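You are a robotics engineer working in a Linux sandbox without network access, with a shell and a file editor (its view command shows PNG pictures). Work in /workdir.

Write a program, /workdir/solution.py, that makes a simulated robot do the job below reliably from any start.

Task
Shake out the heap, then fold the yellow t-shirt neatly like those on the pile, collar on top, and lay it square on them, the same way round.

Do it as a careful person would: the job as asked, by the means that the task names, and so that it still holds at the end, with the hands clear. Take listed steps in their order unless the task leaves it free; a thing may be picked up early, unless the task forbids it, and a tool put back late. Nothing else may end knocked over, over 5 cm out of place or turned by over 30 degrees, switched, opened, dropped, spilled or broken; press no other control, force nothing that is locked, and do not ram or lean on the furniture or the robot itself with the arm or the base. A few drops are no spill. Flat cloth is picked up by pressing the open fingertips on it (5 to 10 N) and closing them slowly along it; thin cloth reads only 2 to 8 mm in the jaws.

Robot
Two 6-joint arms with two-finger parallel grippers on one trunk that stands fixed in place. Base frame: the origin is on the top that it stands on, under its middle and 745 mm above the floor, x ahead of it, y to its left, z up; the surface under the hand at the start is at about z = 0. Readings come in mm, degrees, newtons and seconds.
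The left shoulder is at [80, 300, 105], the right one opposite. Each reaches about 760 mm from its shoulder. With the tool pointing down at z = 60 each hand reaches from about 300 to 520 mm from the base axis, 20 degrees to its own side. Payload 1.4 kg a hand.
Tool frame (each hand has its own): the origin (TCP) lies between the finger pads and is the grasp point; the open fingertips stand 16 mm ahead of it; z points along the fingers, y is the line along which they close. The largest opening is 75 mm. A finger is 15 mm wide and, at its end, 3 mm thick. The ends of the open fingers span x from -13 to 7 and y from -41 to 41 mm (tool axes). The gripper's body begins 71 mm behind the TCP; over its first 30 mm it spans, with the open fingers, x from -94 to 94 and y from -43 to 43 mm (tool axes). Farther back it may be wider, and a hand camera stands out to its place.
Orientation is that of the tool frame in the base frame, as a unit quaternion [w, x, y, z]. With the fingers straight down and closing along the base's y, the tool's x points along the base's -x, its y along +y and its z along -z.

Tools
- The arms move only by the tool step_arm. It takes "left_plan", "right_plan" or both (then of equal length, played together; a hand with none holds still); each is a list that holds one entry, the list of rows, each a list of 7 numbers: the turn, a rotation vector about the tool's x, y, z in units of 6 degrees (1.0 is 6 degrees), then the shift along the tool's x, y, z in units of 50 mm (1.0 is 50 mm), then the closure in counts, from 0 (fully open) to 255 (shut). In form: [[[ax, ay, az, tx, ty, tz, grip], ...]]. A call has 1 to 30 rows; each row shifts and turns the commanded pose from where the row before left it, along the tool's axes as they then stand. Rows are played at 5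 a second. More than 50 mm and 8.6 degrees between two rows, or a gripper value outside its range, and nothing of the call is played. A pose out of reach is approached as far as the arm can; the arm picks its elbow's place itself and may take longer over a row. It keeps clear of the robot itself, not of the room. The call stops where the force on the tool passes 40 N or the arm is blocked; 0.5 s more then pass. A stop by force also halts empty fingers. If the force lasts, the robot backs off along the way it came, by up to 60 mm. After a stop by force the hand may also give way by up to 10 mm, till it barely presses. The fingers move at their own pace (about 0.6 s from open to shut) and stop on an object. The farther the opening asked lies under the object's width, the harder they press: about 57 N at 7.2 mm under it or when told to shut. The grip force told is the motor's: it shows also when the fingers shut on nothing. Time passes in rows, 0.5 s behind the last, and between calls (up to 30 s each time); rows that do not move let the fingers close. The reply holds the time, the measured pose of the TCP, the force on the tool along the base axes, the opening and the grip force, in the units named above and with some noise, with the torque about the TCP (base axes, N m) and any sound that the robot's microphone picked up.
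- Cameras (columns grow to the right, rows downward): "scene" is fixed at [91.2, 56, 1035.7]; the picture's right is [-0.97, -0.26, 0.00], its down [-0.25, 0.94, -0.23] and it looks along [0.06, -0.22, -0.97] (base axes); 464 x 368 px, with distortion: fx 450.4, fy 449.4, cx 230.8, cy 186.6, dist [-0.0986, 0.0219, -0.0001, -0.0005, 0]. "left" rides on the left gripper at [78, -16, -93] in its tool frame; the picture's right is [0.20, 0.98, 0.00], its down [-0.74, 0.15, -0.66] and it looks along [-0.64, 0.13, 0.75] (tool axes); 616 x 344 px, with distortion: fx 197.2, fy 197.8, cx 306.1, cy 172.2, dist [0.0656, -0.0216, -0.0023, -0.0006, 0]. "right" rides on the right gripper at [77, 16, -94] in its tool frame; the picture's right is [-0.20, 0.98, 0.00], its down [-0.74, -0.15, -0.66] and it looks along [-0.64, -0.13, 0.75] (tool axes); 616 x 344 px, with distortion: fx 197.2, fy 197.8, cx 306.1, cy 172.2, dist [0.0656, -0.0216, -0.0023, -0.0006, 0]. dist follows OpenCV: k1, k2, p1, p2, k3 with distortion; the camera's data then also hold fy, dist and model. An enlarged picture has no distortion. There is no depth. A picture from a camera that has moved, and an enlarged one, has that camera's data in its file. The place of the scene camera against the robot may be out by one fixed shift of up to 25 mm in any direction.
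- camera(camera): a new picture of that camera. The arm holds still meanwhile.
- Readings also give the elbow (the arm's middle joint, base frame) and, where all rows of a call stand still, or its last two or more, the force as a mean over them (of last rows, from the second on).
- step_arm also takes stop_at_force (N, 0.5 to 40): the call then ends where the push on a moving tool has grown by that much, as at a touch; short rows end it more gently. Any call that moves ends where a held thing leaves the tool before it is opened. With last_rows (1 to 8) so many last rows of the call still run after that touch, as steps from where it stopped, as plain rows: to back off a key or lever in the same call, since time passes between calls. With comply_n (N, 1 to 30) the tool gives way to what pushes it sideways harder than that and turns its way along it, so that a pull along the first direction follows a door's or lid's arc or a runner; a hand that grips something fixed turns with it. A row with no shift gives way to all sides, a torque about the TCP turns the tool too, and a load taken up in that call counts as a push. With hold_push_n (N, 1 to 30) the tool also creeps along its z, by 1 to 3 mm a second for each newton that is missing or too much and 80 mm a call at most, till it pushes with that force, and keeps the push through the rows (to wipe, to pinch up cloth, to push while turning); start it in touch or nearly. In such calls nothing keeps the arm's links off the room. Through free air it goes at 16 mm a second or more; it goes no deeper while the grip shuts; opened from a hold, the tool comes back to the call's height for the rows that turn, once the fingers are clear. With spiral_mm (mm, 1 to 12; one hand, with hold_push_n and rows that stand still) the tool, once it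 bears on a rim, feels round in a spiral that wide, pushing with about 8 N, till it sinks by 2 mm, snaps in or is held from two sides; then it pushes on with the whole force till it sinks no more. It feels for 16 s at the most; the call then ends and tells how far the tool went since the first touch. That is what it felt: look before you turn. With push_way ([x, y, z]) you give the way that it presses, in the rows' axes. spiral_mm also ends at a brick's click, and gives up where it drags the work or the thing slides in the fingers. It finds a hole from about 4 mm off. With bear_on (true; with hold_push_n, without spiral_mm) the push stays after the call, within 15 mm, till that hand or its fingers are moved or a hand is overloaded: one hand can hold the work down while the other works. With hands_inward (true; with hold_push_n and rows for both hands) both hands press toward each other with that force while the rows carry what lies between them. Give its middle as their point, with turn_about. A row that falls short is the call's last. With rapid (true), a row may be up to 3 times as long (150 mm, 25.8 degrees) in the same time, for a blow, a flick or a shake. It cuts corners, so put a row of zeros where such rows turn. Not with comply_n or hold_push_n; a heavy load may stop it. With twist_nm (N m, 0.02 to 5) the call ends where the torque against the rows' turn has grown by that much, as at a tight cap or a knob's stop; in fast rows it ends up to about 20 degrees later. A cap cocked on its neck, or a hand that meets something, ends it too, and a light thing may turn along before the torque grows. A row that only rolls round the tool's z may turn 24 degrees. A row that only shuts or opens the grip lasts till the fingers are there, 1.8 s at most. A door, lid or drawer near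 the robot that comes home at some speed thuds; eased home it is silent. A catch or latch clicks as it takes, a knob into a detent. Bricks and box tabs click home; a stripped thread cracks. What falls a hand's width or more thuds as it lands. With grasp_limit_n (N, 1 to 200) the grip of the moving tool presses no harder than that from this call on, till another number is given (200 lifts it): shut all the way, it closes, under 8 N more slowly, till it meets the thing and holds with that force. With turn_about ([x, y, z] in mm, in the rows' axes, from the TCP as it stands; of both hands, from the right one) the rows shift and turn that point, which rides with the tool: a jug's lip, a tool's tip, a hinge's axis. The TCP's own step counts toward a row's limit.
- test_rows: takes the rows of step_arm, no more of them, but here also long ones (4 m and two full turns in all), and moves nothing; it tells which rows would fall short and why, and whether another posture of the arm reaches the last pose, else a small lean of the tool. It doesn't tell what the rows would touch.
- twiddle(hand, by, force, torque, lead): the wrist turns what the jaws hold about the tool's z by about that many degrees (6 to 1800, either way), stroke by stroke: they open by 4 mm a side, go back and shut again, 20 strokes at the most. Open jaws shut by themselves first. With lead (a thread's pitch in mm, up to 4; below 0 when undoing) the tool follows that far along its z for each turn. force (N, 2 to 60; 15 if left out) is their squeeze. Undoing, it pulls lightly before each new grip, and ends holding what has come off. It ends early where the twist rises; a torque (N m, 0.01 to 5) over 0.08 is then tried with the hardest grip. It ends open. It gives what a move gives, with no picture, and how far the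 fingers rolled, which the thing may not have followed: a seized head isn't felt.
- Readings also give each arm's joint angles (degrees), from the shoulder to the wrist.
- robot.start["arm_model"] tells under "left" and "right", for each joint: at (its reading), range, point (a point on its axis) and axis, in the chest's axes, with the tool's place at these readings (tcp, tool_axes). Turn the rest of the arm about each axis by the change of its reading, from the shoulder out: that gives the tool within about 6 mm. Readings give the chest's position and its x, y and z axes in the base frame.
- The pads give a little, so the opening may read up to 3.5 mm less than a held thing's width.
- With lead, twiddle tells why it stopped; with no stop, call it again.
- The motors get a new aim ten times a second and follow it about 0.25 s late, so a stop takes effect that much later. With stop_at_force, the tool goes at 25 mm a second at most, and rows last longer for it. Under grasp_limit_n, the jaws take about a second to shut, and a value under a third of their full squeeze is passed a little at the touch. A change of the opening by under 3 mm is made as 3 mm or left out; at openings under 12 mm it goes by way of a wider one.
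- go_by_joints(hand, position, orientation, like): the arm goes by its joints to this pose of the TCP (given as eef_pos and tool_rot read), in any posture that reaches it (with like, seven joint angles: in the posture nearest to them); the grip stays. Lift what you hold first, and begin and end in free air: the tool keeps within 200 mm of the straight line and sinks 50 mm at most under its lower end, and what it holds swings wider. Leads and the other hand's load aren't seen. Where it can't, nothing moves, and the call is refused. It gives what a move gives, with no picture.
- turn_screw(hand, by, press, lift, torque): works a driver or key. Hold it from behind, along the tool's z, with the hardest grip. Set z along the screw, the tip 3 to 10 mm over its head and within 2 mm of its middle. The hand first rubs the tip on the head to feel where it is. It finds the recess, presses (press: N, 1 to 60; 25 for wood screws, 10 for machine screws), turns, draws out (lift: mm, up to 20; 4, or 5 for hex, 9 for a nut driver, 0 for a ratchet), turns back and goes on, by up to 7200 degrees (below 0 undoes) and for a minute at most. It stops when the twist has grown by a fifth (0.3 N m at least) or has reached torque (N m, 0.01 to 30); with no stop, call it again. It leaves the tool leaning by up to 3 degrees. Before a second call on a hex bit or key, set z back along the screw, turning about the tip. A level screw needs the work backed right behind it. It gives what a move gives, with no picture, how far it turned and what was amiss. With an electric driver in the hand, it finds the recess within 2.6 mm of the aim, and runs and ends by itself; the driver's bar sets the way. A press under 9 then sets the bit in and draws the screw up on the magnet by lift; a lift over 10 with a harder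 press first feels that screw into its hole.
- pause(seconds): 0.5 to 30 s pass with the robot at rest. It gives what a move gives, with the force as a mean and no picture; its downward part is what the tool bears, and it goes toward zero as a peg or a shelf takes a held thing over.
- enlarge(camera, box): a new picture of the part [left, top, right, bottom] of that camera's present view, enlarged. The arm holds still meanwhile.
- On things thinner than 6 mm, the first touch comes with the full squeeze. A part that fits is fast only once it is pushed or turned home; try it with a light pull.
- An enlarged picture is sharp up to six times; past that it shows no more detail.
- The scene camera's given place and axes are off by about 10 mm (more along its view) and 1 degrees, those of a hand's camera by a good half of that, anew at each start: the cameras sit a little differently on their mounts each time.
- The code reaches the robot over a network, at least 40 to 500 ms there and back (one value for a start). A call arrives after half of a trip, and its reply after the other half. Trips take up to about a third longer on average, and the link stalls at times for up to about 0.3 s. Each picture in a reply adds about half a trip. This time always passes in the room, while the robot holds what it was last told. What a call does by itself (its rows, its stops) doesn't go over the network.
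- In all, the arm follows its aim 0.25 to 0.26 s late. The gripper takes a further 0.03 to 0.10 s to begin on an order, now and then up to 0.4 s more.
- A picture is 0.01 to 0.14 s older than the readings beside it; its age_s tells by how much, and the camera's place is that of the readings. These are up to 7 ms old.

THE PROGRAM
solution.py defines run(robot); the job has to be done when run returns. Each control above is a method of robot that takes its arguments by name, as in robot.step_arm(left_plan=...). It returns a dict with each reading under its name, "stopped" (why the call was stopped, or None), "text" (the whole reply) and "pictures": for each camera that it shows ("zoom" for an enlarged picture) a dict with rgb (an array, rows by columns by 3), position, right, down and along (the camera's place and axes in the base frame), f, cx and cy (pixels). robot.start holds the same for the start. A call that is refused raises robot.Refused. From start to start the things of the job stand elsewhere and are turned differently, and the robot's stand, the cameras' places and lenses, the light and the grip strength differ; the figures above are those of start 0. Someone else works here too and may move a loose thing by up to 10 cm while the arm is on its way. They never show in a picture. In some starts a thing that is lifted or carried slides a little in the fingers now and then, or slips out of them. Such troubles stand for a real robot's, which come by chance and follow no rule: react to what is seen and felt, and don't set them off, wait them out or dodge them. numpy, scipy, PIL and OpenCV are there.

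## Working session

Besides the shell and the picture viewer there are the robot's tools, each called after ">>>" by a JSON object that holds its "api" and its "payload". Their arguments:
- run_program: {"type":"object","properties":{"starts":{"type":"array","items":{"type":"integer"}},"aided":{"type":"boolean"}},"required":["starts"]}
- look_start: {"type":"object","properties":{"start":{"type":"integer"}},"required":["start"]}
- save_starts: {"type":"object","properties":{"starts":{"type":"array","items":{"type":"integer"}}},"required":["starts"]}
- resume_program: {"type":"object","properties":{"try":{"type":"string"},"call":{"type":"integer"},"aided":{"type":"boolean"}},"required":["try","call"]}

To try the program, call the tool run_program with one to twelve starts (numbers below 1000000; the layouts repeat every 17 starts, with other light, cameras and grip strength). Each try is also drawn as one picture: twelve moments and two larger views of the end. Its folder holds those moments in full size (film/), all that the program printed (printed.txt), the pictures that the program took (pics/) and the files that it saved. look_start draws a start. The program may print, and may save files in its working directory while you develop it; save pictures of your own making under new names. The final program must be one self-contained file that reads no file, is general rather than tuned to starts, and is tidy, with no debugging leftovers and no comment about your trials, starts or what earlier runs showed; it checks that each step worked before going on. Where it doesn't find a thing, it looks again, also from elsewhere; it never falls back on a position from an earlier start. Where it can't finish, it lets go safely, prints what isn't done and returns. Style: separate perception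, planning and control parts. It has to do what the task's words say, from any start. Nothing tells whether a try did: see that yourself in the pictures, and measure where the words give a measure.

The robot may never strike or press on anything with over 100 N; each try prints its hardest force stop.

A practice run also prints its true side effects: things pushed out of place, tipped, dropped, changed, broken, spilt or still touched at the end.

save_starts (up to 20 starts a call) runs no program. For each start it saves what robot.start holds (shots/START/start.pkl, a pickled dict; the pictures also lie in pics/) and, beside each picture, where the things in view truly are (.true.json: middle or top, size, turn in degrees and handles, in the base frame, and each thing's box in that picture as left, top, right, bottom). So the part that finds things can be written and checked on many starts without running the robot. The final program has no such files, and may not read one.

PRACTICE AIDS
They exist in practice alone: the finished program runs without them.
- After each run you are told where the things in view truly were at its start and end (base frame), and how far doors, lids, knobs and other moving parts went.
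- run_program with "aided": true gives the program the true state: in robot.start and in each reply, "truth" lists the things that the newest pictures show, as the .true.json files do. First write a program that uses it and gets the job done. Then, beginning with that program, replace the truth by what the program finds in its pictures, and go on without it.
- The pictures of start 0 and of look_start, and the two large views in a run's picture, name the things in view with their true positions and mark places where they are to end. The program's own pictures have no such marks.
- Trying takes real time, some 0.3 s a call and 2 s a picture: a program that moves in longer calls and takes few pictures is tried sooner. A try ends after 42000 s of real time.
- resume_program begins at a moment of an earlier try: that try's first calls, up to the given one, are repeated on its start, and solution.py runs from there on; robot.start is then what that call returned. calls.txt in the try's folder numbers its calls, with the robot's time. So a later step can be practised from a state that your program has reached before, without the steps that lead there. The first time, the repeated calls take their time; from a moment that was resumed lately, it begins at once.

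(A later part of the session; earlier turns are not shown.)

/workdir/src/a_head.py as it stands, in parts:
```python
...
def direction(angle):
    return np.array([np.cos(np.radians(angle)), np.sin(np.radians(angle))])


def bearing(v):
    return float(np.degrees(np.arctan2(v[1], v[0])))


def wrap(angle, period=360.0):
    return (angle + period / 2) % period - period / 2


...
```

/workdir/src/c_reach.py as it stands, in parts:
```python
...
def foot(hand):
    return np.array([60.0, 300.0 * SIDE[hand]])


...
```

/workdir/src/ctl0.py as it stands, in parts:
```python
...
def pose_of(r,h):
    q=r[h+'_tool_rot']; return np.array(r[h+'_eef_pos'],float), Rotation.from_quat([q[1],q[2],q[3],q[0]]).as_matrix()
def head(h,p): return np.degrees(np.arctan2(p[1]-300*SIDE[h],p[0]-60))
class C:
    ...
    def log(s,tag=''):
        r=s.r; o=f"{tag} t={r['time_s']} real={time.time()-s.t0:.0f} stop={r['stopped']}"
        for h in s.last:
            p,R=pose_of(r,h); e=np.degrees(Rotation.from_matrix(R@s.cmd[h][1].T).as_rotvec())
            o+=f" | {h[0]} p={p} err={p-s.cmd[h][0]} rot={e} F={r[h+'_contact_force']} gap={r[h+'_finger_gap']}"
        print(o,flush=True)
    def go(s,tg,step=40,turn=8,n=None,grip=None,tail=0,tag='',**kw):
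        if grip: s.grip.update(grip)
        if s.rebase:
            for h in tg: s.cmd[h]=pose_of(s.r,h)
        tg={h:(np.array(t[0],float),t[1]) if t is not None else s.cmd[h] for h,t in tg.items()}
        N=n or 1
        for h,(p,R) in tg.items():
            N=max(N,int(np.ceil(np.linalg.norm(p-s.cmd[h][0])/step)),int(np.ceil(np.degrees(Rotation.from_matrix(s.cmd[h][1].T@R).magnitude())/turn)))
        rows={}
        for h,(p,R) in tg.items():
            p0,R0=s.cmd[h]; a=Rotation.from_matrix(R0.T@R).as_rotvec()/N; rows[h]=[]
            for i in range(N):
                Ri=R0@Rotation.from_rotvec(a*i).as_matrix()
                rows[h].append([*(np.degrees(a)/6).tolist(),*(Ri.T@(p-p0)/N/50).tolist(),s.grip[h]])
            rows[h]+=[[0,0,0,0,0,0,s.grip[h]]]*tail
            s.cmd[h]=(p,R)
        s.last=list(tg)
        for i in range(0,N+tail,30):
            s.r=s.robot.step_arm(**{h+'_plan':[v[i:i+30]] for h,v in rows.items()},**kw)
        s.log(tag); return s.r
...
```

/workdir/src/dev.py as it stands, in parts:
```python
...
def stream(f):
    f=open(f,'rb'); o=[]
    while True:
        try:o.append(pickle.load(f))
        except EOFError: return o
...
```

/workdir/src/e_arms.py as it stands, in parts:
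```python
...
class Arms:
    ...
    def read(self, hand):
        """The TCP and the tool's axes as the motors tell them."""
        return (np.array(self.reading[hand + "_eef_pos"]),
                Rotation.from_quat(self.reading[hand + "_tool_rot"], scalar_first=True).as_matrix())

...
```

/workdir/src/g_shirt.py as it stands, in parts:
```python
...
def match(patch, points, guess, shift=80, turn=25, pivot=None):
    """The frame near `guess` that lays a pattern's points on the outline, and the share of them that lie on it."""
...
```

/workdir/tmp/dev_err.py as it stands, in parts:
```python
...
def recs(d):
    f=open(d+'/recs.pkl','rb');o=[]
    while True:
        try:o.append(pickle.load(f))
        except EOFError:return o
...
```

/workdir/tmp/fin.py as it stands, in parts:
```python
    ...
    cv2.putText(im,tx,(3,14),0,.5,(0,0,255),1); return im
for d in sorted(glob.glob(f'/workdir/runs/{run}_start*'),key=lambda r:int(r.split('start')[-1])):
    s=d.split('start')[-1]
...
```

View /workdir/tmp/a.png

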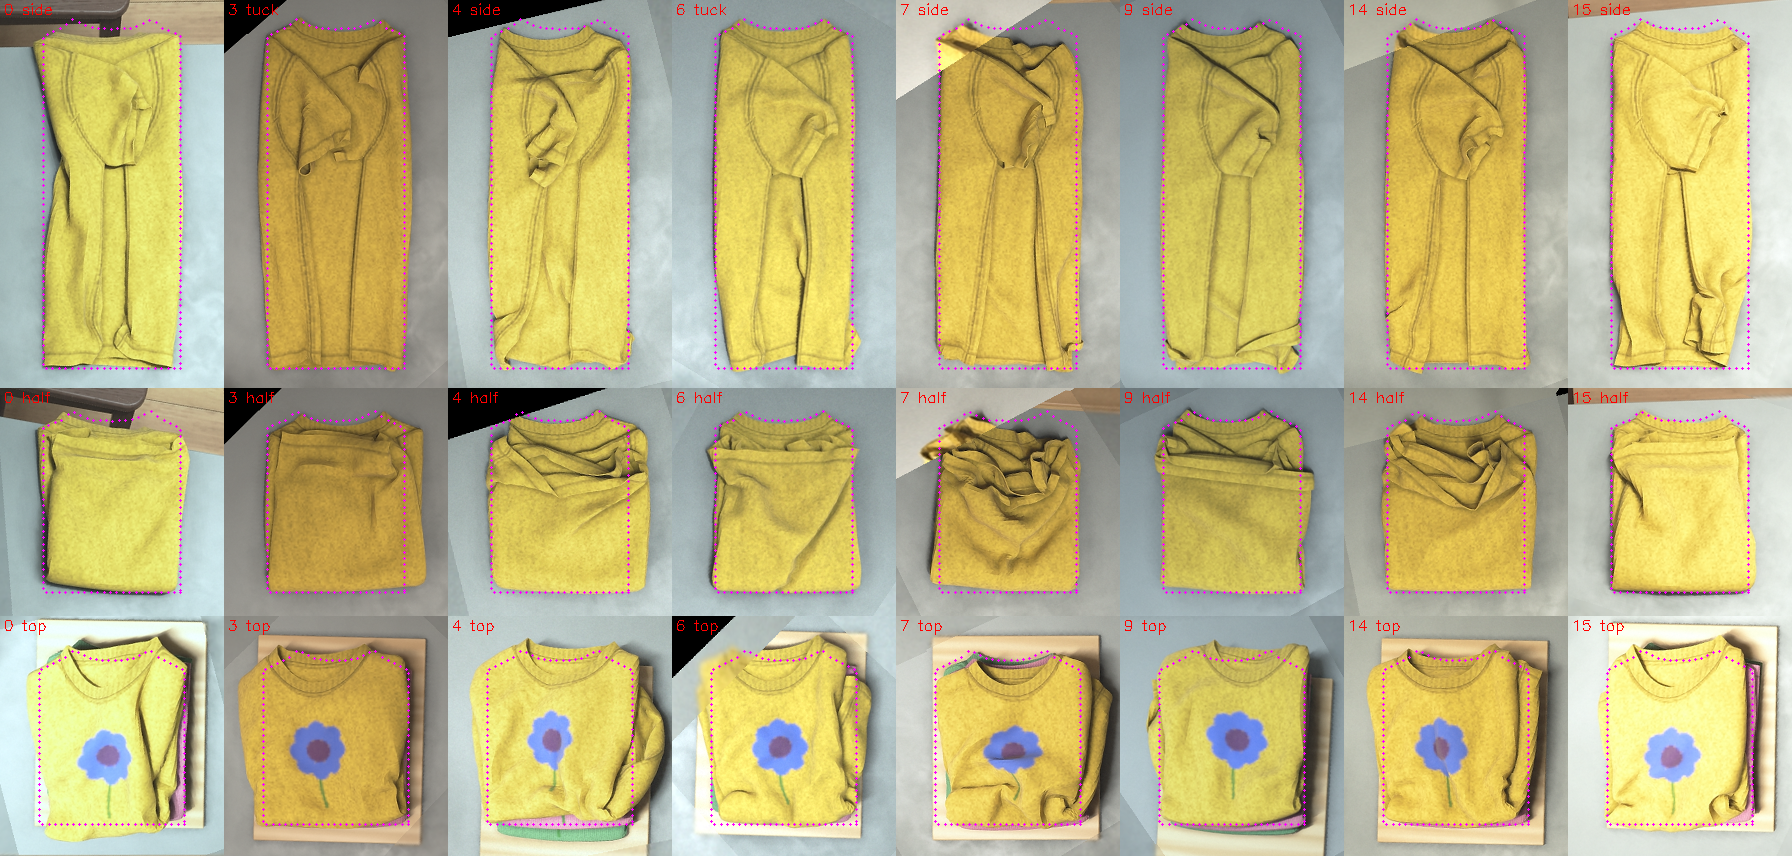

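```bash
cd /workdir/tmp && cat > h3.py <<'E'
import sys,glob,re
for d in sorted(glob.glob(f'/workdir/runs/{sys.argv[1]}_start*'),key=lambda r:int(r.split('start')[-1])):
    L=open(d+'/log.txt').read().split('\n')
    k=[i for i,l in enumerate(L) if l.startswith('# located half')]
    if not k: continue
    j=max(i for i in range(k[0]) if L[i].startswith('# take'))
    i0=max(i for i in range(j) if L[i].startswith('# located'))
    print('==',d[-8:],L[i0][:70])
    for l in L[j:k[0]+1]:
        if l.startswith('#'): print('  ',re.sub(r'array\(|\)|\s+',' ',l)[:260])
E
python h3.py 025; cat lm.py
```

```text
== 5_start0 # located side [149.9   2.9] -0.4 0.8 68681.0
   # take {'left':  [184.7, 77.2, 16.5, -99.4, 9.1, -21.8] , 'right':  [185. , -66.6, 15.8, 107.6, 1. , 38.1] } {'left':  [508.7, 76.1, 33.2, -72.4, 10.9, -34.3] , 'right':  [508.9, -74.9, 33.2, 71.6, 11.3, 34.2] }
   # pinched left Scoop 45 lag 4.4 gap 2.9 [-4.5 -8. 3.5]
   # pinched right Scoop 45 lag -8.2 gap 3.5 [ 8.6 10.9 5.3]
   # opened 48 [2.6, 3.5]
   # located half [150. -62.1] 10.4 0.86 35698.0
== 5_start3 # located tuck [296.7 226.6] -86.3 0.88 78346.0
   # take {'left':  [361.6, 206.5, 15.8, -32.3, 23.8, -29.8] , 'right':  [223.5, 186.8, 16.3, 57.7, 25.5, 17. ] } {'left':  [ 389.5, -128.3, 33. , 57.7, 8.8, -19.8] , 'right':  [ 245.1, -156.3, 28.5, -41.3, 16.6, 49.3] }
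   # pinched left Scoop 45 lag -2.0 gap 2.7 [ 6.6 -1.8 3.4]
   # pinched right Scoop 45 lag 23.9 gap 0.0 [-32.6 23.7 0.4]
   # pinched left Scoop 45 lag -0.9 gap 2.7 [ 2.2 -6.7 2.9]
   # pinched right Scoop 45 lag 13.3 gap 3.1 [10.8 8.7 3. ]
   # opened 48 [2.3, 3.1]
   # located half [311.8 232.5] -89.8 0.76 41439.0
== 5_start4 # located side [314.1 211.8] -92.7 0.91 71110.0
   # take {'left':  [374.3, 182.9, 16.3, -38.7, 14.1, -27.3] , 'right':  [235.7, 176.3, 16.3, 51.3, 27.3, 14.1] } {'left':  [ 365.5, -150.3, 33. , 51.3, 6.6, -20.6] , 'right':  [ 223. , -160.1, 28.3, -47.7, 16.6, 53. ] }
   # pinched left Scoop 45 lag -3.5 gap 5.0 [13.2 -4.4 1.5]
   # pinched right Scoop 45 lag 15.5 gap 3.6 [ 6.7 15.8 6.3]
   # opened 48 [3.8, 3.2]
   # located half [355.4 211. ] -97.1 0.73 41783.0
== 5_start6 # located tuck [304.3 215.2] -89.2 0.93 71396.0
   # take {'left':  [355.2, 193.4, 15.8, -35.2, 22.2, -31. ] , 'right':  [221.7, 175.6, 15.8, 45.8, 34.1, 17.1] } {'left':  [ 375.2, -145.6, 33. , 54.8, 7.8, -20.2] , 'right':  [ 236.9, -161.3, 28.5, -44.2, 19.1, 48.4] }
   # pinched left Scoop 45 lag 0.8 gap 2.0 [9.7 0.9 0.9]
   # pinched right Scoop 45 lag 9.5 gap 2.0 [7.4 9.9 3.4]
   # pinched left Scoop 45 lag -1.3 gap 3.5 [ 1.9 -7.5 2.2]
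   # pinched right Scoop 45 lag 10.2 gap 3.5 [15.4 4.9 4.4]
   # opened 48 [2.6, 3.2]
   # located half [296.6 215.8] -89.9 1.0 37878.0
== 5_start7 # located side [293.7 190.7] -90.1 0.88 73084.0
   # take {'left':  [361.2, 154.6, 15.8, -45.1, 16.6, -34.3] , 'right':  [212.7, 160.3, 16.5, 35.9, 23.5, 1.6] } {'left':  [ 368.7, -155.3, 33.1, 53.9, 2.8, -26.8] , 'right':  [ 212.7, -185. , 30.6, -36.1, 16.8, 29.8] }
   # pinched left Scoop 45 lag -1.2 gap 3.9 [ 8.7 -1.5 3.4]
   # pinched right Scoop 45 lag 8.1 gap 1.6 [5.9 8.7 2.7]
   # pinched right Scoop 45 lag 6.8 gap 3.9 [5.2 1.3 0.3]
   # opened 48 [3.2, 3.7]
   # located half [237.8 177.5] -85.1 0.81 36128.0
== 5_start9 # located side [299.7 191.8] -89.4 0.95 71791.0
   # take {'left':  [359.8, 166.3, 15.8, -44.4, 16.9, -34.1] , 'right':  [226.4, 160.1, 16.3, 36.6, 29.9, 6.6] } {'left':  [ 369.9, -163.3, 33.1, 54.6, 3.1, -26.7] , 'right':  [ 230.3, -184.6, 30.6, -44.4, 21. , 27.1] }
   # pinched left Scoop 45 lag -2.3 gap 3.0 [ 5.1 -2.4 3.3]
   # pinched right Scoop 45 lag 25.3 gap 0.0 [-18. 26.8 -1.4]
   # pinched right Scoop 45 lag 6.6 gap 3.3 [11.1 0.7 2.1]
   # opened 48 [3.0, 2.7]
   # located half [297.5 191.3] -90.0 0.93 38665.0
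== _start14 # located side [291.4 205.1] -88.8 0.99 73037.0
   # take {'left':  [349.4, 181. , 15.8, -34.8, 22.4, -30.8] , 'right':  [214.4, 166.7, 15.8, 46.2, 33.9, 17.3] } {'left':  [ 365.3, -152.4, 33. , 55.2, 7.9, -20.1] , 'right':  [ 225.7, -173.4, 28.5, -43.8, 18.8, 48.5] }
   # pinched left Scoop 45 lag -2.6 gap 2.7 [11.1 -2.6 2.6]
   # pinched right Scoop 45 lag 19.4 gap 0.0 [-13.8 20.5 2.1]
   # pinched left Scoop 45 lag -2.5 gap 3.5 [ 2.9 -8.4 2.5]
   # pinched right Scoop 45 lag 10.7 gap 2.3 [11.4 5.6 4.1]
   # opened 48 [3.5, 2.3]
   # located half [247.7 207.3] -82.1 0.8 39510.0
== _start15 # located side [152.9  14.3] -4.3 0.87 69465.0
   # take {'left':  [ 192.4, 78. , 16.3, -103.3, 5.7, -30.1] , 'right':  [184.4, -52.8, 15.8, 103.7, 3.6, 37.9] } {'left':  [514.9, 57. , 32.3, -76.3, 10.5, -42.7] , 'right':  [506.9, -80.4, 33.2, 76.7, 8.3, 35. ] }
   # pinched left Scoop 45 lag -0.7 gap 3.1 [ 0.1 -9.1 5.1]
   # pinched right Scoop 45 lag -6.4 gap 3.9 [ 7.4 10.1 5.1]
   # opened 48 [3.1, 3.5]
   # located half [147.2 -3.1] -1.1 1.0 37037.0
import sys,glob,time; sys.path.insert(0,'/workdir/src')
from g_shirt import *
from dev import stream
class T(TableMap):
    def __init__(s): pass
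def load(f):
    t=T(); t.rgb=np.zeros(MAP_SHAPE+(3,),np.uint8); t.rgb[120:,420:1380]=cv2.imread(f)[::-1,::-1,::-1]; t.seen=ndimage.binary_closing(t.rgb.max(-1)>0,iterations=2); return t
def each(pat,names=None):
    for d in sorted(glob.glob('/workdir/runs/'+pat),key=lambda r:(r.split('_')[0],int(r.split('start')[-1].split('_')[0]))):
        try: M=stream(d+'/maps.pkl')
        except FileNotFoundError: continue
        for f,marks,lines,truth in M:
            if names and f[8:-4] not in names: continue
            y=[t for t in truth or [] if 'yellow' in t['name']]
            yield d.split('/')[-1]+' '+f[4:-4],load(d+'/'+f),y[0] if y else None
class Sheet:
    def __init__(s,sc=.5,box=(60,640,-380,380)): s.ims=[]; s.sc=sc; s.box=box
    def add(s,rgb,text='',pts=(),pts2=(),box=None):
        x0,x1,y0,y1=[int(v) for v in (box if box is not None else s.box)]; P=400
        im=np.pad(rgb,((P,P),(P,P),(0,0)))[x0+140+P:x1+140+P,y0+900+P:y1+900+P][::-1,::-1,::-1]
        im=cv2.resize(np.ascontiguousarray(im),None,fx=s.sc,fy=s.sc,interpolation=cv2.INTER_AREA if s.sc<1 else cv2.INTER_CUBIC)
        for q,c,r in ((pts,(0,0,255),1),(pts2,(255,0,0),3)):
            for p in q: cv2.circle(im,(int((y1-p[1]-.5)*s.sc),int((x1-p[0]-.5)*s.sc)),r,c,-1)
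        for k,t in enumerate(text.split('\n')): cv2.putText(im,t,(3,14+14*k),0,.45,(0,0,200),1)
        s.ims.append(im)
    def save(s,cols=4,name='a'):
        h=max(i.shape[0] for i in s.ims); w=max(i.shape[1] for i in s.ims); ims=[np.pad(i,((0,h-i.shape[0]),(0,w-i.shape[1]),(0,0))) for i in s.ims]
        while len(ims)%cols: ims.append(ims[0]*0)
        cv2.imwrite(f'/workdir/tmp/{name}.png',np.vstack([np.hstack(ims[i:i+cols]) for i in range(0,len(ims),cols)]))
import json,pickle
def picture(f):
    p={k:(np.array(v) if isinstance(v,list) else v) for k,v in json.load(open(f[:-4]+'.json')).items()}; p['rgb']=cv2.imread(f)[...,::-1]; return p
def side_of(s): return 1 if s%17 in (3,4,6,7,9,10,14,16) else -1
def synth(points,F,flower=False):
    t=T(); t.rgb=np.full(MAP_SHAPE+(3,),150,np.uint8); t.seen=np.ones(MAP_SHAPE,bool)
    cv2.fillPoly(t.rgb,[(F.place(points)-MAP_ORIGIN)[:,::-1].round().astype(np.int32)],(240,200,50))
    if flower: cv2.circle(t.rgb,tuple(int(v) for v in (F.place(FLOWER)-MAP_ORIGIN)[::-1]),35,(90,110,230),-1)
    return Cloth([t])
np.set_printoptions(precision=1,suppress=True,linewidth=200)
def explain(C,now,paths,every=2):
    from c_reach import joint_angles,tool_axes,linkage,BALL_RADII,JOINT_LIMITS
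    n=len(next(iter(paths.values())))
    for k in range(0,n,every):
        o=''; B={}; bad=False
        for h in SIDE:
            p=paths[h][k] if h in paths else now[h]; a,room=joint_angles(h,p[:3],tool_axes(p)); B[h]=linkage(h,a)[2]; d=np.degrees(a); m=np.minimum(d-JOINT_LIMITS[0],JOINT_LIMITS[1]-d)
            cl=C.clearance(h,B[h]); bad|=min(m.min(),room,cl)<0
            o+=f" {p.round().astype(int).tolist()} j{m.argmin()+1}:{m.min():.0f} rm{room:.0f} cl{cl:.0f} |"
        G=np.linalg.norm(B['left'][:,None]-B['right'],axis=-1)-BALL_RADII[:,None]-BALL_RADII
        if bad or G.min()<23 or k==0 or k>=n-every: print(k,o,round(G.min()),[int(v) for v in np.unravel_index(G.argmin(),G.shape)])
```

```bash
cd /workdir/tmp && cat > g3.py <<'E'
import cv2,numpy as np,sys,glob
ims=[]
for s in sys.argv[2].split(','):
    f=f'/workdir/runs/{sys.argv[1]}_start{s}/probe_6_above.jpg'; im=cv2.imread(f)
    if im is None: continue
    h=cv2.cvtColor(im,cv2.COLOR_BGR2HSV); m=(h[...,0]>17)&(h[...,0]<38)&(h[...,1]>130); y,x=np.nonzero(m); cy,cx=int(np.median(y)),int(np.median(x))
    im=np.pad(im,((150,150),(150,150),(0,0)))[cy+150-95:cy+150+95,cx+150-105:cx+150+105]; im=cv2.resize(im,None,fx=2,fy=2,interpolation=cv2.INTER_CUBIC); cv2.putText(im,s,(3,16),0,.6,(0,0,255),2); ims.append(im)
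while len(ims)%4: ims.append(ims[0]*0)
cv2.imwrite('a.png',np.vstack([np.hstack(ims[i:i+4]) for i in range(0,len(ims),4)]))
E
python g3.py 025 0,3,4,6,7,9,14,15; for s in 3 4 9 14; do echo == $s; awk '/# goal/{f=1} f' ../runs/025_start$s/log.txt | grep '^# \(take\|pinched\|opened\|margins\|pile\)' | sed 's/array//g' | tr -s ' ' | cut -c1-250; done
```

```text
== 3
# pile [409.2 158.5] -2.6 0.99 36728.0 [289.6 1.6] [('t-s', 299.0, -77.0, 57.0), ('pin', 403.0, 160.0, -93.0), ('gre', 413.0, 160.0, -95.0), ('oar', 408.0, 165.0, -94.0)]
# take {'left': ([230.1, -18.4, 15.8, 27.2, 37.7, 5.3]), 'right': ([372.8, -12.3, 16.4, -17.8, 7.6, -15.6])} {'right': ([319.2, 95.4, 84.1, -47.6, 26.8, -2.6]), 'left': ([ 326.7, 241.4, 80.6, -101.6, 24.5, -49.9])}
# pinched right Scoop 47 lag 0.6 gap 7.4 [-0.4 0.6 1.4]
# pinched left Scoop 47 lag -0.3 gap 7.4 [ 8.2 -0.3 6.7]
# opened 48 [6.2, 6.6]
# margins [ 5.5 -0.1 8.3 32.4] [308.3 23.3] [('t-s', 396.0, 175.0, 86.0), ('pin', 403.0, 160.0, -93.0), ('gre', 413.0, 160.0, -95.0), ('oar', 408.0, 165.0, -94.0)]
== 4
# pile [422.7 169.4] -2.1 0.97 36837.0 [290.4 1.4] [('t-s', 298.0, -87.0, 52.0), ('gre', 401.0, 183.0, -93.0), ('oar', 383.0, 186.0, -92.0), ('pin', 409.0, 178.0, -90.0)]
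# take {'left': ([259. , -24.4, 15.8, 1.9, 36.4, -11.3]), 'right': ([374.4, -40.5, 16.4, -52.1, -17.2, 1.8])} {'right': ([326.8, 121.5, 80.6, -38.1, 55.6, -0.4]), 'left': ([ 337.8, 235.2, 80.6, -101.1, 24.9, -49.7])}
# pinched right Scoop 47 lag 10.3 gap 6.6 [-6.4 12.1 3. ]
# pinched left Scoop 47 lag -6.8 gap 7.3 [ 9.7 -8.3 6.4]
# opened 48 [5.3, 6.9]
# margins [-3.7 39.8 12.6 21.7] [322.8 13.4] [('t-s', 402.0, 180.0, 90.0), ('gre', 401.0, 183.0, -93.0), ('oar', 383.0, 186.0, -92.0), ('pin', 409.0, 178.0, -90.0)]
== 9
# pile [424.7 120.7] -3.4 0.97 36918.0 [291.1 1.1] [('t-s', 302.0, -116.0, 47.0), ('oar', 395.0, 125.0, -95.0), ('pin', 428.0, 122.0, -93.0), ('gre', 433.0, 123.0, -96.0)]
# take {'left': ([219.3, -57.8, 15.8, 18. , 38.1, -0.7]), 'right': ([364.7, -54.3, 16. , 153. , -2.1, -13. ])} {'right': ([332.1, 56.7, 81.6, 104.6, 33.9, 4.7]), 'left': ([ 342.6, 205.8, 78.1, -111.4, 28.7, -58.5])}
# pinched right Scoop 47 lag -3.2 gap 6.9 [ 4.2 -3.7 0.7]
# pinched left Scoop 47 lag -1.1 gap 6.6 [ 9.9 -1. 6.7]
# opened 48 [6.0, 6.0]
# margins [ 0.4 4.4 10.6 14.8] [322. -5.4] [('t-s', 424.0, 123.0, 87.0), ('oar', 395.0, 125.0, -95.0), ('pin', 428.0, 123.0, -93.0), ('gre', 433.0, 124.0, -96.0)]
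== 14
# pile [410.5 154.6] -3.2 0.97 36127.0 [290.6 1.5] [('t-s', 279.0, -100.0, 63.0), ('pin', 404.0, 153.0, -93.0), ('gre', 414.0, 154.0, -96.0), ('oar', 409.0, 159.0, -94.0)]
# take {'left': ([218.5, -47.7, 15.8, 25.9, 37.8, 4.5]), 'right': ([324.3, -26.1, 16.3, -28.1, 18.8, -24.2])} {'right': ([315.5, 109.1, 81.4, -48.2, 49.3, -4.1]), 'left': ([ 331.2, 221.6, 82.6, -102.2, 8.3, -46.8])}
# pinched right Scoop 47 lag -7.2 gap 8.2 [ 4.1 -7.1 2.9]
# pinched left Scoop 47 lag -1.7 gap 7.4 [ 8.6 -0.6 6.2]
# opened 48 [7.4, 6.6]
# margins [16.9 13.3 10.5 21. ] [312. 18.1] [('t-s', 397.0, 160.0, 88.0), ('pin', 404.0, 153.0, -93.0), ('gre', 414.0, 154.0, -96.0), ('oar', 409.0, 159.0, -94.0)]
```

View /workdir/tmp/a.png

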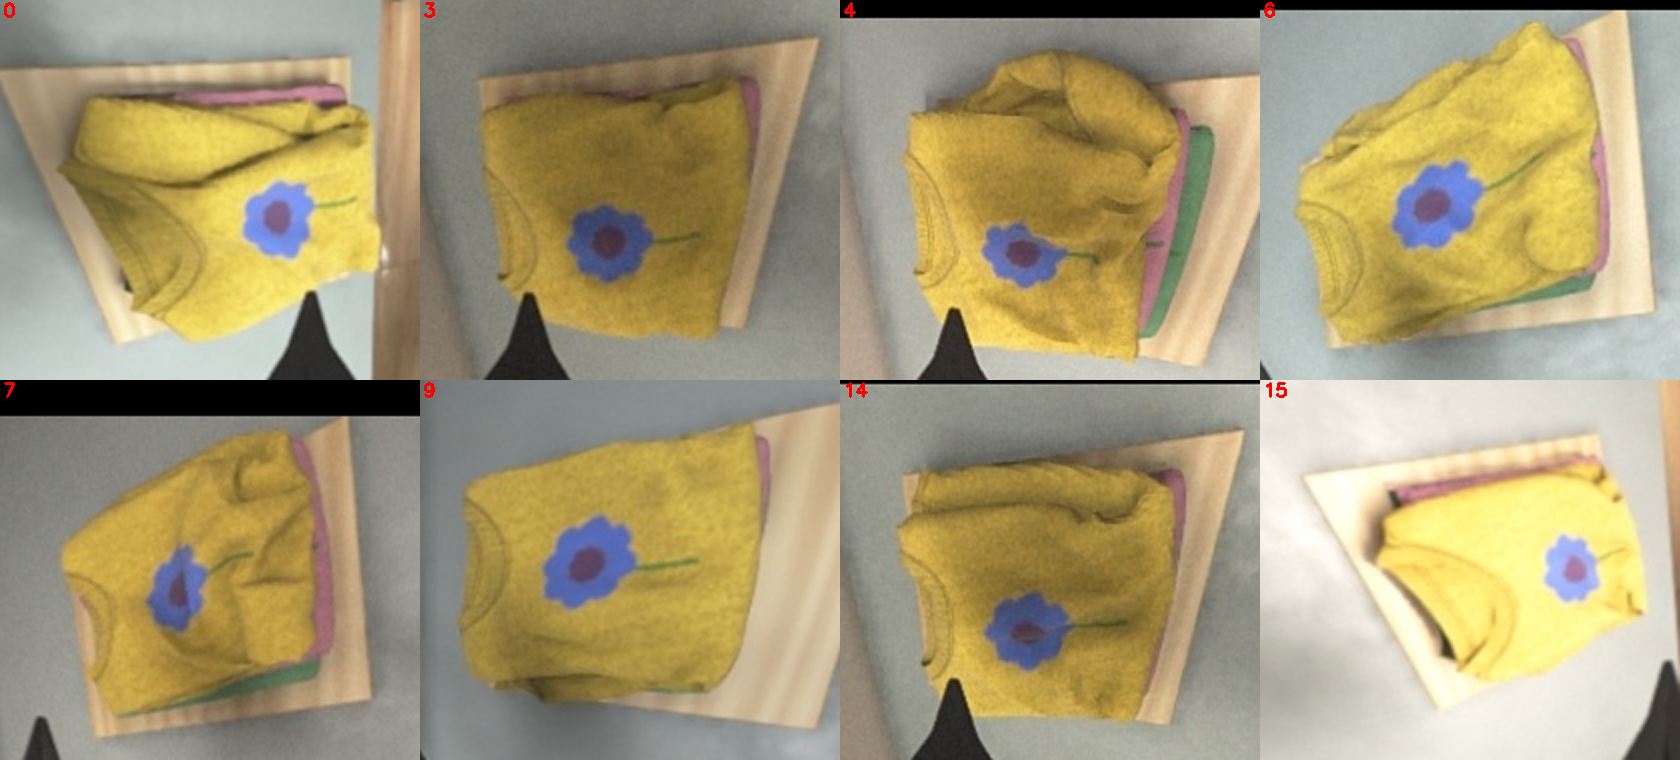

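```bash
cd /workdir/tmp && cat > h4.py <<'E'
# scoop table: for each pinch, press force, lag etc.
import sys,glob,re; from lm import *
from c_reach import *
rows=[]
for run in sys.argv[1].split(','):
  for d in sorted(glob.glob(f'/workdir/runs/{run}_start*'),key=lambda r:int(r.split('start')[-1])):
    L=open(d+'/log.txt').read().split('\n'); R={r[0]:r for r in stream(d+'/recs.pkl')}; n=0; take=None; first={}
    for l in L:
        if l[:1].isdigit(): n=int(l.split()[0])
        if l.startswith('# take'):
            take=eval(l[7:].split('} {')[0].replace('array','np.array')+'}'); first={}
        m=re.match(r'# pinched (\w+) (\w+) (\d+) lag (\S+) gap (\S+) \[(.*)\]',l)
        if m and m[2]=='Scoop':
            h=m[1]; k=n-1
            while k>0 and not (R[k][1]=='step_arm' and h+'_plan' in R[k][2]): k-=1
            a,b=R[k][3],R[n][3]; p=take[h]; first[h]=first.get(h,0)+1
            ax=Rotation.from_quat(b[h+'_tool_rot'],scalar_first=True).as_matrix(); ax0=Rotation.from_quat(a[h+'_tool_rot'],scalar_first=True).as_matrix()
            tilt=p[4:]@direction(p[3]); cant=p[4:]@direction(p[3]+90); hd=bearing(p[:2]-foot(h)); y=direction(p[3]+90)*-np.sign(cant)
            rows.append((int(m[3]),run,d.split('start')[-1],h[0],first[h],np.linalg.norm(p[:2]-foot(h)),wrap(bearing(-y)-hd),tilt,a[h+'_contact_force'][2],b[h+'_contact_force'][2],np.array(b[h+'_contact_force'][:2])@y,float(m[4]),float(m[5]),np.array(m[6].split(),float),np.degrees(np.arcsin(ax0[2,1]))*np.sign(cant),np.degrees(np.arcsin(ax[2,1]))*np.sign(cant)))
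ops=[int(v) for v in sys.argv[2].split(',')]
print('open run start hand try  r  sweepdir tilt  Fz0 Fz1 Fdrag  lag gap  err  cant0 cant1')
for r in sorted(rows,key=lambda r:(r[3],r[5])):
    if ops[0]<=r[0]<=ops[1]: print('%d %s %2s %s %d r%3.0f d%4.0f t%3.0f  F %4.0f %4.0f %4.0f lag %5.1f gap %3.1f %s c %4.1f %4.1f'%r)
E
python h4.py 025,022 44,70
```

```text
open run start hand try  r  sweepdir tilt  Fz0 Fz1 Fdrag  lag gap  err  cant0 cant1
45 022  2 l 1 r238 d  24 t 36  F   13    5    2 lag   1.6 gap 3.2 [-2.3 -6.9  7.2] c  2.0  8.9
45 022  1 l 1 r247 d  34 t-28  F   -0    4    1 lag   2.5 gap 3.0 [-2.5 -3.6  5.1] c 14.5 15.4
45 022 12 l 1 r252 d  51 t 20  F   13    9    2 lag   4.0 gap 3.5 [ -3.9 -12.5   4.3] c  3.9 10.6
45 022 15 l 1 r253 d  53 t 20  F    3   12    3 lag  -4.2 gap 3.5 [  4.4 -12.4   4.2] c 11.4 11.3
45 025  0 l 1 r255 d  51 t 20  F   11    8    2 lag   4.4 gap 2.9 [-4.5 -8.   3.5] c  6.2 12.1
45 025 15 l 1 r258 d  46 t 28  F    9    5    1 lag  -0.7 gap 3.1 [ 0.1 -9.1  5.1] c  4.0 10.0
45 025 14 l 1 r313 d-102 t 36  F   12    7    3 lag  -2.6 gap 2.7 [11.1 -2.6  2.6] c  5.8 10.4
45 025 14 l 2 r313 d-102 t 36  F   13    7    1 lag  -2.5 gap 3.5 [ 2.9 -8.4  2.5] c  9.5 14.5
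45 025  6 l 1 r314 d-105 t 36  F   13    9    2 lag   0.8 gap 2.0 [9.7 0.9 0.9] c  5.6  9.9
45 025  6 l 2 r314 d-105 t 36  F   14    8    1 lag  -1.3 gap 3.5 [ 1.9 -7.5  2.2] c  8.7 13.2
45 025  3 l 1 r316 d-105 t 36  F    9    8    2 lag  -2.0 gap 2.7 [ 6.6 -1.8  3.4] c  7.5 12.3
45 025  3 l 2 r316 d-105 t 36  F   16    6    1 lag  -0.9 gap 2.7 [ 2.2 -6.7  2.9] c 11.0 15.2
45 025  9 l 1 r328 d-110 t 36  F    8    7    1 lag  -2.3 gap 3.0 [ 5.1 -2.4  3.3] c  7.0 12.1
45 022  6 l 1 r333 d-101 t 20  F    9   14    3 lag   2.1 gap 3.5 [ 7.8  1.8 -0.9] c  6.3 11.3
45 022 16 l 1 r334 d-113 t 28  F   12   14    1 lag  -1.5 gap 3.9 [ 7.9 -2.2  0.8] c  5.5 10.9
45 025  7 l 1 r334 d-109 t 36  F    9    6    3 lag  -1.2 gap 3.9 [ 8.7 -1.5  3.4] c  4.5  9.3
45 025  4 l 1 r335 d-108 t 28  F   11   10    2 lag  -3.5 gap 5.0 [13.2 -4.4  1.5] c  7.7 12.9
45 022 10 l 1 r336 d-105 t 28  F   12   12    1 lag  -2.1 gap 4.4 [ 9.3 -2.3 -0.1] c  1.7  6.7
45 022  7 l 1 r341 d-113 t 36  F   13    5    1 lag   0.1 gap 2.3 [15.9 -0.5  2.1] c  4.1  7.8
45 022  7 l 2 r341 d-113 t 36  F   11    5    1 lag  -1.2 gap 2.5 [10.1 -8.3  1.8] c  6.9 10.8
45 022  9 l 1 r344 d-107 t 36  F   11    6    1 lag  -3.6 gap 3.9 [16.  -3.6  3. ] c  7.2 12.2
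47 025  3 l 1 r361 d  -1 t 36  F   11   10    4 lag  -0.3 gap 7.4 [ 8.2 -0.3  6.7] c  4.4 11.2
47 025  4 l 1 r381 d -30 t 36  F   12   11    4 lag  -6.8 gap 7.3 [ 9.7 -8.3  6.4] c  5.5 11.9
47 025 14 l 1 r382 d   1 t 36  F   13   11    3 lag  -1.7 gap 7.4 [ 8.6 -0.6  6.2] c  6.2 12.3
66 025  6 l 1 r391 d  -8 t 36  F   10   10    2 lag  -4.4 gap 8.1 [ 7.7 -4.5  6.5] c  7.4 14.7
47 025  9 l 1 r392 d  -6 t 36  F    9   11    3 lag  -1.1 gap 6.6 [ 9.9 -1.   6.7] c  7.6 14.0
47 025  0 l 1 r404 d  20 t 36  F    8   26   14 lag  38.6 gap 0.0 [-42.9   8.3  -1.7] c  7.5  2.0
47 025  0 l 2 r404 d  20 t 36  F   15   12    1 lag  -2.1 gap 4.9 [ 11.9 -18.3   3.8] c  6.1 12.8
66 025  7 l 1 r420 d  -6 t 36  F   10    8    4 lag  -6.4 gap 9.0 [ 7.4 -6.2  5.7] c  9.5 16.9
57 022  7 l 1 r432 d 121 t 36  F   13   11    2 lag   9.2 gap 6.2 [ 6.4 -9.6  5.3] c  1.9  6.3
57 022 16 l 1 r435 d 131 t 36  F   13   10    0 lag   7.0 gap 7.5 [ 7.4 -8.6  9.4] c  7.4 11.7
66 025 15 l 1 r437 d  -2 t 36  F   11   11    2 lag  -0.3 gap 9.0 [ 0.3 -8.4  4.4] c  4.0 11.2
57 022  6 l 1 r440 d 137 t 36  F   11    7    4 lag   7.9 gap 4.1 [ 5.  -7.9  5.6] c  4.2  8.4
57 022  6 l 2 r440 d 137 t 36  F   12    8   -0 lag   7.0 gap 5.5 [12.2 -1.4  5.9] c  4.7  9.3
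57 022  9 l 1 r446 d 112 t 36  F   10   10    2 lag  10.6 gap 6.6 [  7.9 -11.    8.2] c  4.0  8.6
57 022 15 l 1 r448 d-130 t 36  F    9   10    3 lag   4.0 gap 8.6 [ 5.3 -6.9  4.9] c  8.9 13.4
57 022 12 l 1 r448 d-136 t 36  F   13   12    3 lag  -0.3 gap 8.1 [ 0.9 -8.1  3. ] c  7.5 11.5
57 022  2 l 1 r451 d-135 t 36  F   13   13    2 lag   5.8 gap 8.5 [ 6.8 -9.5  2.2] c  8.9 12.7
57 022 10 l 1 r486 d 125 t 36  F   14    8    3 lag  11.4 gap 2.6 [  5.4 -11.1   7.2] c  5.0  9.1
57 022 10 l 2 r486 d 125 t 36  F   24   13    2 lag   3.2 gap 3.0 [9.9 3.8 6.3] c  5.0  8.8
45 022  1 r 1 r222 d -50 t 12  F    4    8    2 lag  -0.0 gap 2.9 [ 0.  -0.4  3.1] c 11.8 12.2
45 022 15 r 1 r249 d -42 t 36  F    0    6    2 lag  -4.4 gap 4.3 [4.7 6.6 4.3] c 10.0 10.7
45 022 12 r 1 r262 d -44 t 36  F   10    4    2 lag  -8.6 gap 4.4 [ 8.9 11.1  6.2] c  6.3 12.4
45 022  2 r 1 r263 d -61 t 12  F   11   13    4 lag  -6.6 gap 3.0 [7.6 5.5 0.3] c  5.2 11.6
45 025  0 r 1 r265 d -44 t 36  F   20    7    3 lag  -8.2 gap 3.5 [ 8.6 10.9  5.3] c  5.7 12.5
45 025 15 r 1 r277 d -50 t 36  F   16    4    1 lag  -6.4 gap 3.9 [ 7.4 10.1  5.1] c  3.1  9.4
57 022 16 r 1 r323 d  98 t 20  F   10   14    2 lag  -5.5 gap 4.2 [ 5.9  5.  -0.2] c  7.4 13.5
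57 022 16 r 2 r323 d  98 t 20  F   14   15    3 lag  -6.9 gap 3.9 [ 5.9 13.4 -0.5] c 11.2 16.7
66 025  7 r 1 r336 d-170 t 12  F   20   27    4 lag -12.0 gap 8.3 [ -2.6 -12.5  -3.3] c  4.7 11.6
57 022  6 r 1 r341 d 101 t 28  F   13   14    3 lag  -7.0 gap 3.5 [9.9 8.5 2.5] c  5.6 11.4
57 022  6 r 2 r341 d 101 t 28  F   12   11    2 lag  -6.4 gap 3.2 [ 1.4 13.9  2.7] c  8.9 14.9
57 022 10 r 1 r354 d 111 t 36  F    9   12    1 lag  -4.6 gap 3.7 [9.9 7.1 3.6] c  4.6  9.5
57 022 10 r 2 r354 d 111 t 36  F   24   14    3 lag  -1.4 gap 5.9 [-3.5  7.1  1.6] c  9.5 13.9
57 022  7 r 1 r369 d  51 t-12  F    7   10    3 lag  -7.4 gap 6.2 [-8.3  8.   0.2] c  6.4 13.6
57 022  9 r 1 r371 d  54 t-12  F   10   10    4 lag  -4.0 gap 7.8 [-12.2   4.3   1.6] c  9.8 15.9
47 025 14 r 1 r381 d-164 t 28  F   12   17    3 lag  -7.2 gap 8.2 [ 4.1 -7.1  2.9] c  9.0 15.2
66 025  6 r 1 r382 d-167 t -4  F    8   11   -1 lag   0.8 gap 7.2 [-7.6  0.9  0.6] c 10.0 17.0
47 025  9 r 1 r391 d-156 t -4  F   10   13    3 lag  -3.2 gap 6.9 [ 4.2 -3.7  0.7] c  4.2 10.6
47 025  0 r 1 r408 d -12 t 12  F   10   12    4 lag  -5.5 gap 7.2 [5.6 2.5 0.4] c  7.1 14.1
47 025  4 r 1 r408 d 178 t-12  F    9   14    4 lag  10.3 gap 6.6 [-6.4 12.1  3. ] c  5.2 10.4
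66 025 15 r 1 r421 d  -8 t 12  F   13   13    2 lag  -8.8 gap 8.6 [9.6 4.2 1.4] c  4.9 13.6
47 025  3 r 1 r425 d-150 t 12  F   12   16    5 lag   0.6 gap 7.4 [-0.4  0.6  1.4] c  7.0 12.3
57 022  2 r 1 r439 d 119 t 12  F   10   14    4 lag   2.0 gap 7.4 [2.1 0.3 1.9] c  7.5 13.3
57 022 15 r 1 r455 d 143 t 12  F    8   13    4 lag   1.6 gap 8.2 [ 2.  -0.4  1.5] c  8.0 13.3
57 022 12 r 1 r468 d 129 t 12  F   12   16    4 lag   1.8 gap 7.3 [ 2.1 -0.3  0.2] c  4.9  9.6
45 025  7 r 1 r485 d-126 t 20  F   11   14    3 lag   8.1 gap 1.6 [5.9 8.7 2.7] c  5.4 10.8
45 025  7 r 2 r485 d-126 t 20  F   17   18    3 lag   6.8 gap 3.9 [5.2 1.3 0.3] c  6.0  9.6
45 025  9 r 1 r489 d-124 t 28  F   14   12    8 lag  25.3 gap 0.0 [-18.   26.8  -1.4] c  6.1  4.0
45 025  9 r 2 r489 d-124 t 28  F   15   15    2 lag   6.6 gap 3.3 [11.1  0.7  2.1] c  3.2  8.6
45 025 14 r 1 r492 d-115 t 36  F   17   12    8 lag  19.4 gap 0.0 [-13.8  20.5   2.1] c  8.5  8.2
45 025 14 r 2 r492 d-115 t 36  F   21    8    1 lag  10.7 gap 2.3 [11.4  5.6  4.1] c  6.0 10.2
45 022 16 r 1 r492 d-125 t 28  F   12   15    3 lag   7.2 gap 3.9 [8.8 7.1 7. ] c  6.5 11.6
45 025  6 r 1 r502 d-115 t 36  F   12    8    1 lag   9.5 gap 2.0 [7.4 9.9 3.4] c  8.4 12.9
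45 025  6 r 2 r502 d-115 t 36  F   12   11    4 lag  10.2 gap 3.5 [15.4  4.9  4.4] c  8.8 13.5
45 022 10 r 1 r503 d-115 t 36  F   14    9    2 lag  10.7 gap 3.0 [ 5.3 11.1  3.9] c  6.7 10.8
45 025  4 r 1 r508 d-108 t 28  F   10    9    2 lag  15.5 gap 3.6 [ 6.7 15.8  6.3] c  9.0 14.5
45 022  6 r 1 r513 d-108 t 36  F   14    9    3 lag  10.2 gap 2.6 [ 7.6 10.3  4.9] c  8.6 13.3
45 022  6 r 2 r513 d-108 t 36  F   16    9    2 lag  11.4 gap 4.3 [13.3  5.7  4.7] c  8.2 13.3
45 025  3 r 1 r514 d-104 t 28  F   18   18   12 lag  23.9 gap 0.0 [-32.6  23.7   0.4] c  7.1  3.7
45 025  3 r 2 r514 d-104 t 28  F   22   14    2 lag  13.3 gap 3.1 [10.8  8.7  3. ] c  4.0  9.4
45 022  9 r 1 r514 d-115 t 28  F   10    8    1 lag  12.8 gap 2.7 [ 4.7 13.2  2.7] c  5.4 10.6
45 022  9 r 2 r514 d-115 t 28  F   15   15    2 lag  14.1 gap 4.8 [14.3  8.2  3. ] c  4.8 10.4
45 022  7 r 1 r516 d-117 t 28  F    9    8   -1 lag  11.1 gap 1.8 [ 3.8 11.3  5.4] c  6.3 11.4
45 022  7 r 2 r516 d-117 t 28  F   14   11   -1 lag  10.6 gap 4.4 [11.7  5.2  5. ] c  5.7 11.7
```

```bash
cd /workdir/runs/025_start8 && ls && grep -n "Missed\|located\|take\|Setback" log.txt | cut -c1-200 | tail -14; grep TRUE log.txt | awk '{print $1,$2,$4}' > /tmp/a1; grep TRUE log.txt | sed 's/.*TRUE//' | paste /tmp/a1 - | uniq -f3 | cut -c1-200 | tail -12; cat printed.txt | head; cd ../025_start2; tail -32 log.txt | cut -c1-230
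```

```text
calls.txt
film.png
keep.pkl
log.txt
map_044_heap.png
map_059_cuff.png
map_102_cuff.png
map_116_p1.png
map_132_hem.png
map_173_hem.png
map_187_side.png
map_201_side.png
map_215_side.png
maps.pkl
printed.txt
probe_1_held_left.jpg
probe_1_held_right.jpg
probe_1_opened_left.jpg
probe_1_opened_right.jpg
probe_1_pinched_left.jpg
probe_1_pinched_right.jpg
recs.pkl
solution.py
115:# take {'left': array([518.8,  83.1,  16. , -70. ,   5.3, -36.4]), 'right': array([ 484.8, -229.1,   16.7,   74. ,   -3.9,   13.6])} {'left': array([550. , 105.1, 454.2, -52.1,  91.3,  48.6]), 'ri
148:# located hem [156.6  -1.4] 2.5 0.83 143104.0
191:# located hem [156.8  -1.1] 1.8 0.81 143473.0
194:# Missed the shirt has been moved
207:# located side [156.7  -1.2] 1.9 0.81 143494.0
210:# Missed the shirt has been moved
223:# located side [156.7  -1.1] 1.7 0.81 143466.0
226:# Missed the shirt has been moved
239:# located side [157.1  -0.8] 1.5 0.81 143512.0
242:# Setback the shirt has been moved
262:    grips, _, paths, courses = self.take(carries(self.cell, self.arms.now, moves, pace), cloth)
264:  File "/workdir/src/h_moves.py", line 77, in take
265:    raise Missed("the shirt has been moved")
266:a_head.Missed: the shirt has been moved
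2 camera t=None	 own=[[316, -9, 2], [284, 78, 2], [253, 104, 1], [299, -74, 1]] neck=[151, 25, 2] open=0.21 top=73.0
55 camera t=None	 own=[[503, -241, 6], [543, 79, 4], [253, 201, 10], [252, -249, 1]] neck=[322, -17, 2] open=0.69 top=26.0
110 camera t=None	 own=[[493, -235, 7], [540, 66, 13], [266, 204, 7], [252, -249, 1]] neck=[322, -17, 2] open=0.7 top=25.0
111 camera t=None	 own=[[493, -235, 7], [540, 66, 13], [266, 204, 8], [252, -249, 1]] neck=[322, -17, 2] open=0.7 top=25.0
114 camera t=None	 own=[[174, -154, 9], [193, 137, 15], [474, 258, 10], [505, -223, 4]] neck=[579, 25, 2] open=0.93 top=17.0
115 camera t=None	 own=[[174, -154, 9], [193, 136, 15], [474, 258, 10], [505, -223, 4]] neck=[579, 25, 2] open=0.93 top=17.0
118 camera t=None	 own=[[174, -156, 5], [197, 142, 13], [474, 258, 10], [505, -223, 4]] neck=[579, 25, 2] open=0.93 top=18.0
122 camera t=None	 own=[[159, -158, 6], [195, 138, 20], [474, 258, 10], [502, -224, 4]] neck=[576, 22, 2] open=0.95 top=20.0
Starting over: the shirt has been moved.
Not done: the shirt has been moved.
                                                                                                                                                                                                                                                                                                                                                                                                                                                                                                                                                                                                                                                                                                                                                                                                                                                                                                                                                                                                                                                                                                                                                                                                                                                                                                                                                                                         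                                                                                                                                                                                                                                                                                                                                                                                                                                                                                                                                                                                                                                                                                                                                                                                                                                                                                                                                                                                                                                                                                                                                                                                                           
    ~~~~^^
  File "/workdir/src/j_job.py", line 207, in do
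    self.shake_and_fold()
    ~~~~~~~~~~~~~~~~~~~^^
  File "/workdir/src/j_job.py", line 200, in shake_and_fold
    self.fold_sides()
    ~~~~~~~~~~~~~~~^^
  File "/workdir/src/j_job.py", line 122, in fold_sides
    self.insist(self.fold_side, side, (1, -1))
    ~~~~~~~~~~~^^^^^^^^^^^^^^^^^^^^^^^^^^^^^^^
  File "/workdir/src/j_job.py", line 47, in insist
    return step(*arguments)
  File "/workdir/src/j_job.py", line 109, in fold_side
    self.locate(pattern(folded), self.frame, 20, 5)
    ~~~~~~~~~~~^^^^^^^^^^^^^^^^^^^^^^^^^^^^^^^^^^^^
  File "/workdir/src/j_job.py", line 29, in locate
    self.cloth, self.shape = self.station.look(15.0 if shape is FOLDED else 4.0), shape
                             ~~~~~~~~~~~~~~~~~^^^^^^^^^^^^^^^^^^^^^^^^^^^^^^^^^^
  File "/workdir/src/f_station.py", line 85, in look
    self.park()
    ~~~~~~~~~^^
  File "/workdir/src/f_station.py", line 39, in park
    self.travel(away)
    ~~~~~~~~~~~^^^^^^
  File "/workdir/src/f_station.py", line 28, in travel
    self.arms.play(paths, opening)
    ~~~~~~~~~~~~~~^^^^^^^^^^^^^^^^
  File "/workdir/src/e_arms.py", line 69, in play
    raise (Bumped if "force" in trouble else Setback)(trouble)
a_head.Bumped: stopped in row 5 (right hand): the force on the tool passed its limit at 45 N (the readings are from after the stop) (hand on the other arm); the commanded pose is now the measured one

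252 step_arm real=2983 t=344.6 left_plan=8 right_plan=8 rapid=True | l [448.1, 333.5, 143.4] F=[0, 0, 1] gap=75.0 | r [445.1, -310.1, 226.9] F=[-1, 0, 0] gap=74.6
```

```bash
cd /workdir/runs; for s in 5 11; do echo == $s; grep -B6 -A1 "STOP.*force" 025_start$s/log.txt | grep -v stop_at_force | tail -9 | cut -c1-330; done
```

```text
== 5
--
209 enlarge real=1946 t=None camera=scene box=[189, 154, 334, 269] TRUE own=[[159, 16, 10], [157, 54, 11], [479, -26, 23], [457, 51, 23]] neck=[566, 6, -4] open=0.5 top=40.0
# located side [136.5  16.1] 0.3 1.0 72778.0
210 step_arm real=1952 t=288.1 left_plan=11 right_plan=11 rapid=True | l [145.2, 89.4, 80.9] F=[1, 1, 1] gap=47.0 | r [168.8, -61.0, 84.0] F=[-2, 0, 1] gap=49.2
211 camera real=1953 t=None camera=scene TRUE own=[[159, 16, 10], [157, 54, 11], [479, -26, 23], [457, 51, 23]] neck=[566, 6, -4] open=0.5 top=40.0
# take {'left': array([ 168.2,   87.9,   16.5, -107.7,    5.8,  -22.9]), 'right': array([171.4, -60.1,  15.8, 117.3,  -5.4,  37.7])} {'left': array([498.2,  93.8,  33.7, -71.7,   8.8, -26.6]), 'right': array([498.9, -62.1,  31.6,  54.3,  11.1,  46.2])}
212 step_arm real=1968 t=290.5 left_plan=4 right_plan=4 rapid=True | l [146.5, 87.6, 22.2] F=[-2, 5, 19] gap=46.9 | r [168.3, -60.2, 23.4] F=[2, -8, 22] gap=49.1
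213 step_arm real=1991 t=291.9 left_plan=6 right_plan=6 | l [141.4, 86.1, 23.2] F=[-2, 2, 7] gap=18.1 | r [157.7, -63.1, 22.6] F=[-1, -5, 10] gap=19.8 STOP stopped in row 3 (right hand): the force on the tool passed its limit at 54 N (the reading
# Setback stopped in row 3 (right hand): the force on the tool passed its limit at 54 N (the readings are from after the stop); the commanded pose is now the measured one
== 11
--
# located side [142.5   7. ] -2.6 0.89 68258.0
217 step_arm real=1872 t=257.5 left_plan=10 right_plan=10 rapid=True | l [159.7, 86.6, 76.6] F=[0, 1, 1] gap=45.5 | r [159.8, -76.0, 79.7] F=[1, 1, 2] gap=50.6
218 camera real=1873 t=None camera=scene TRUE own=[[154, -10, 15], [163, 31, 11], [465, -81, 29], [490, -3, 24]] neck=[568, 1, -7] open=0.46 top=36.0
# take {'left': array([ 179.2,   76. ,   16.5, -101.6,    8.2,  -22.1]), 'right': array([176.9, -68.9,  15.8, 114.4,  -3.5,  37.9])} {'left': array([504.6,  66.9,  33.2, -74.6,   9.6, -34.7]), 'right': array([498.1, -83.3,  33.7,  69.4,   9.8,  26.2])}
219 step_arm real=1884 t=259.4 left_plan=4 right_plan=4 rapid=True | l [161.9, 83.3, 22.6] F=[-2, 3, 22] gap=45.5 | r [158.2, -76.9, 24.6] F=[1, -6, 19] gap=50.6
220 step_arm real=1894 t=260.2 left_plan=1 | l [161.8, 82.8, 23.7] F=[-2, 5, 17] gap=45.5
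221 step_arm real=1916 t=261.4 left_plan=6 right_plan=6 | l [151.5, 85.4, 22.4] F=[0, -1, 3] gap=8.5 | r [147.7, -79.7, 23.1] F=[0, -4, 9] gap=25.8 STOP stopped in row 4 (right hand): the force on the tool passed its limit at 47 N (the reading
# Setback stopped in row 4 (right hand): the force on the tool passed its limit at 47 N (the readings are from after the stop); the commanded pose is now the measured one
```

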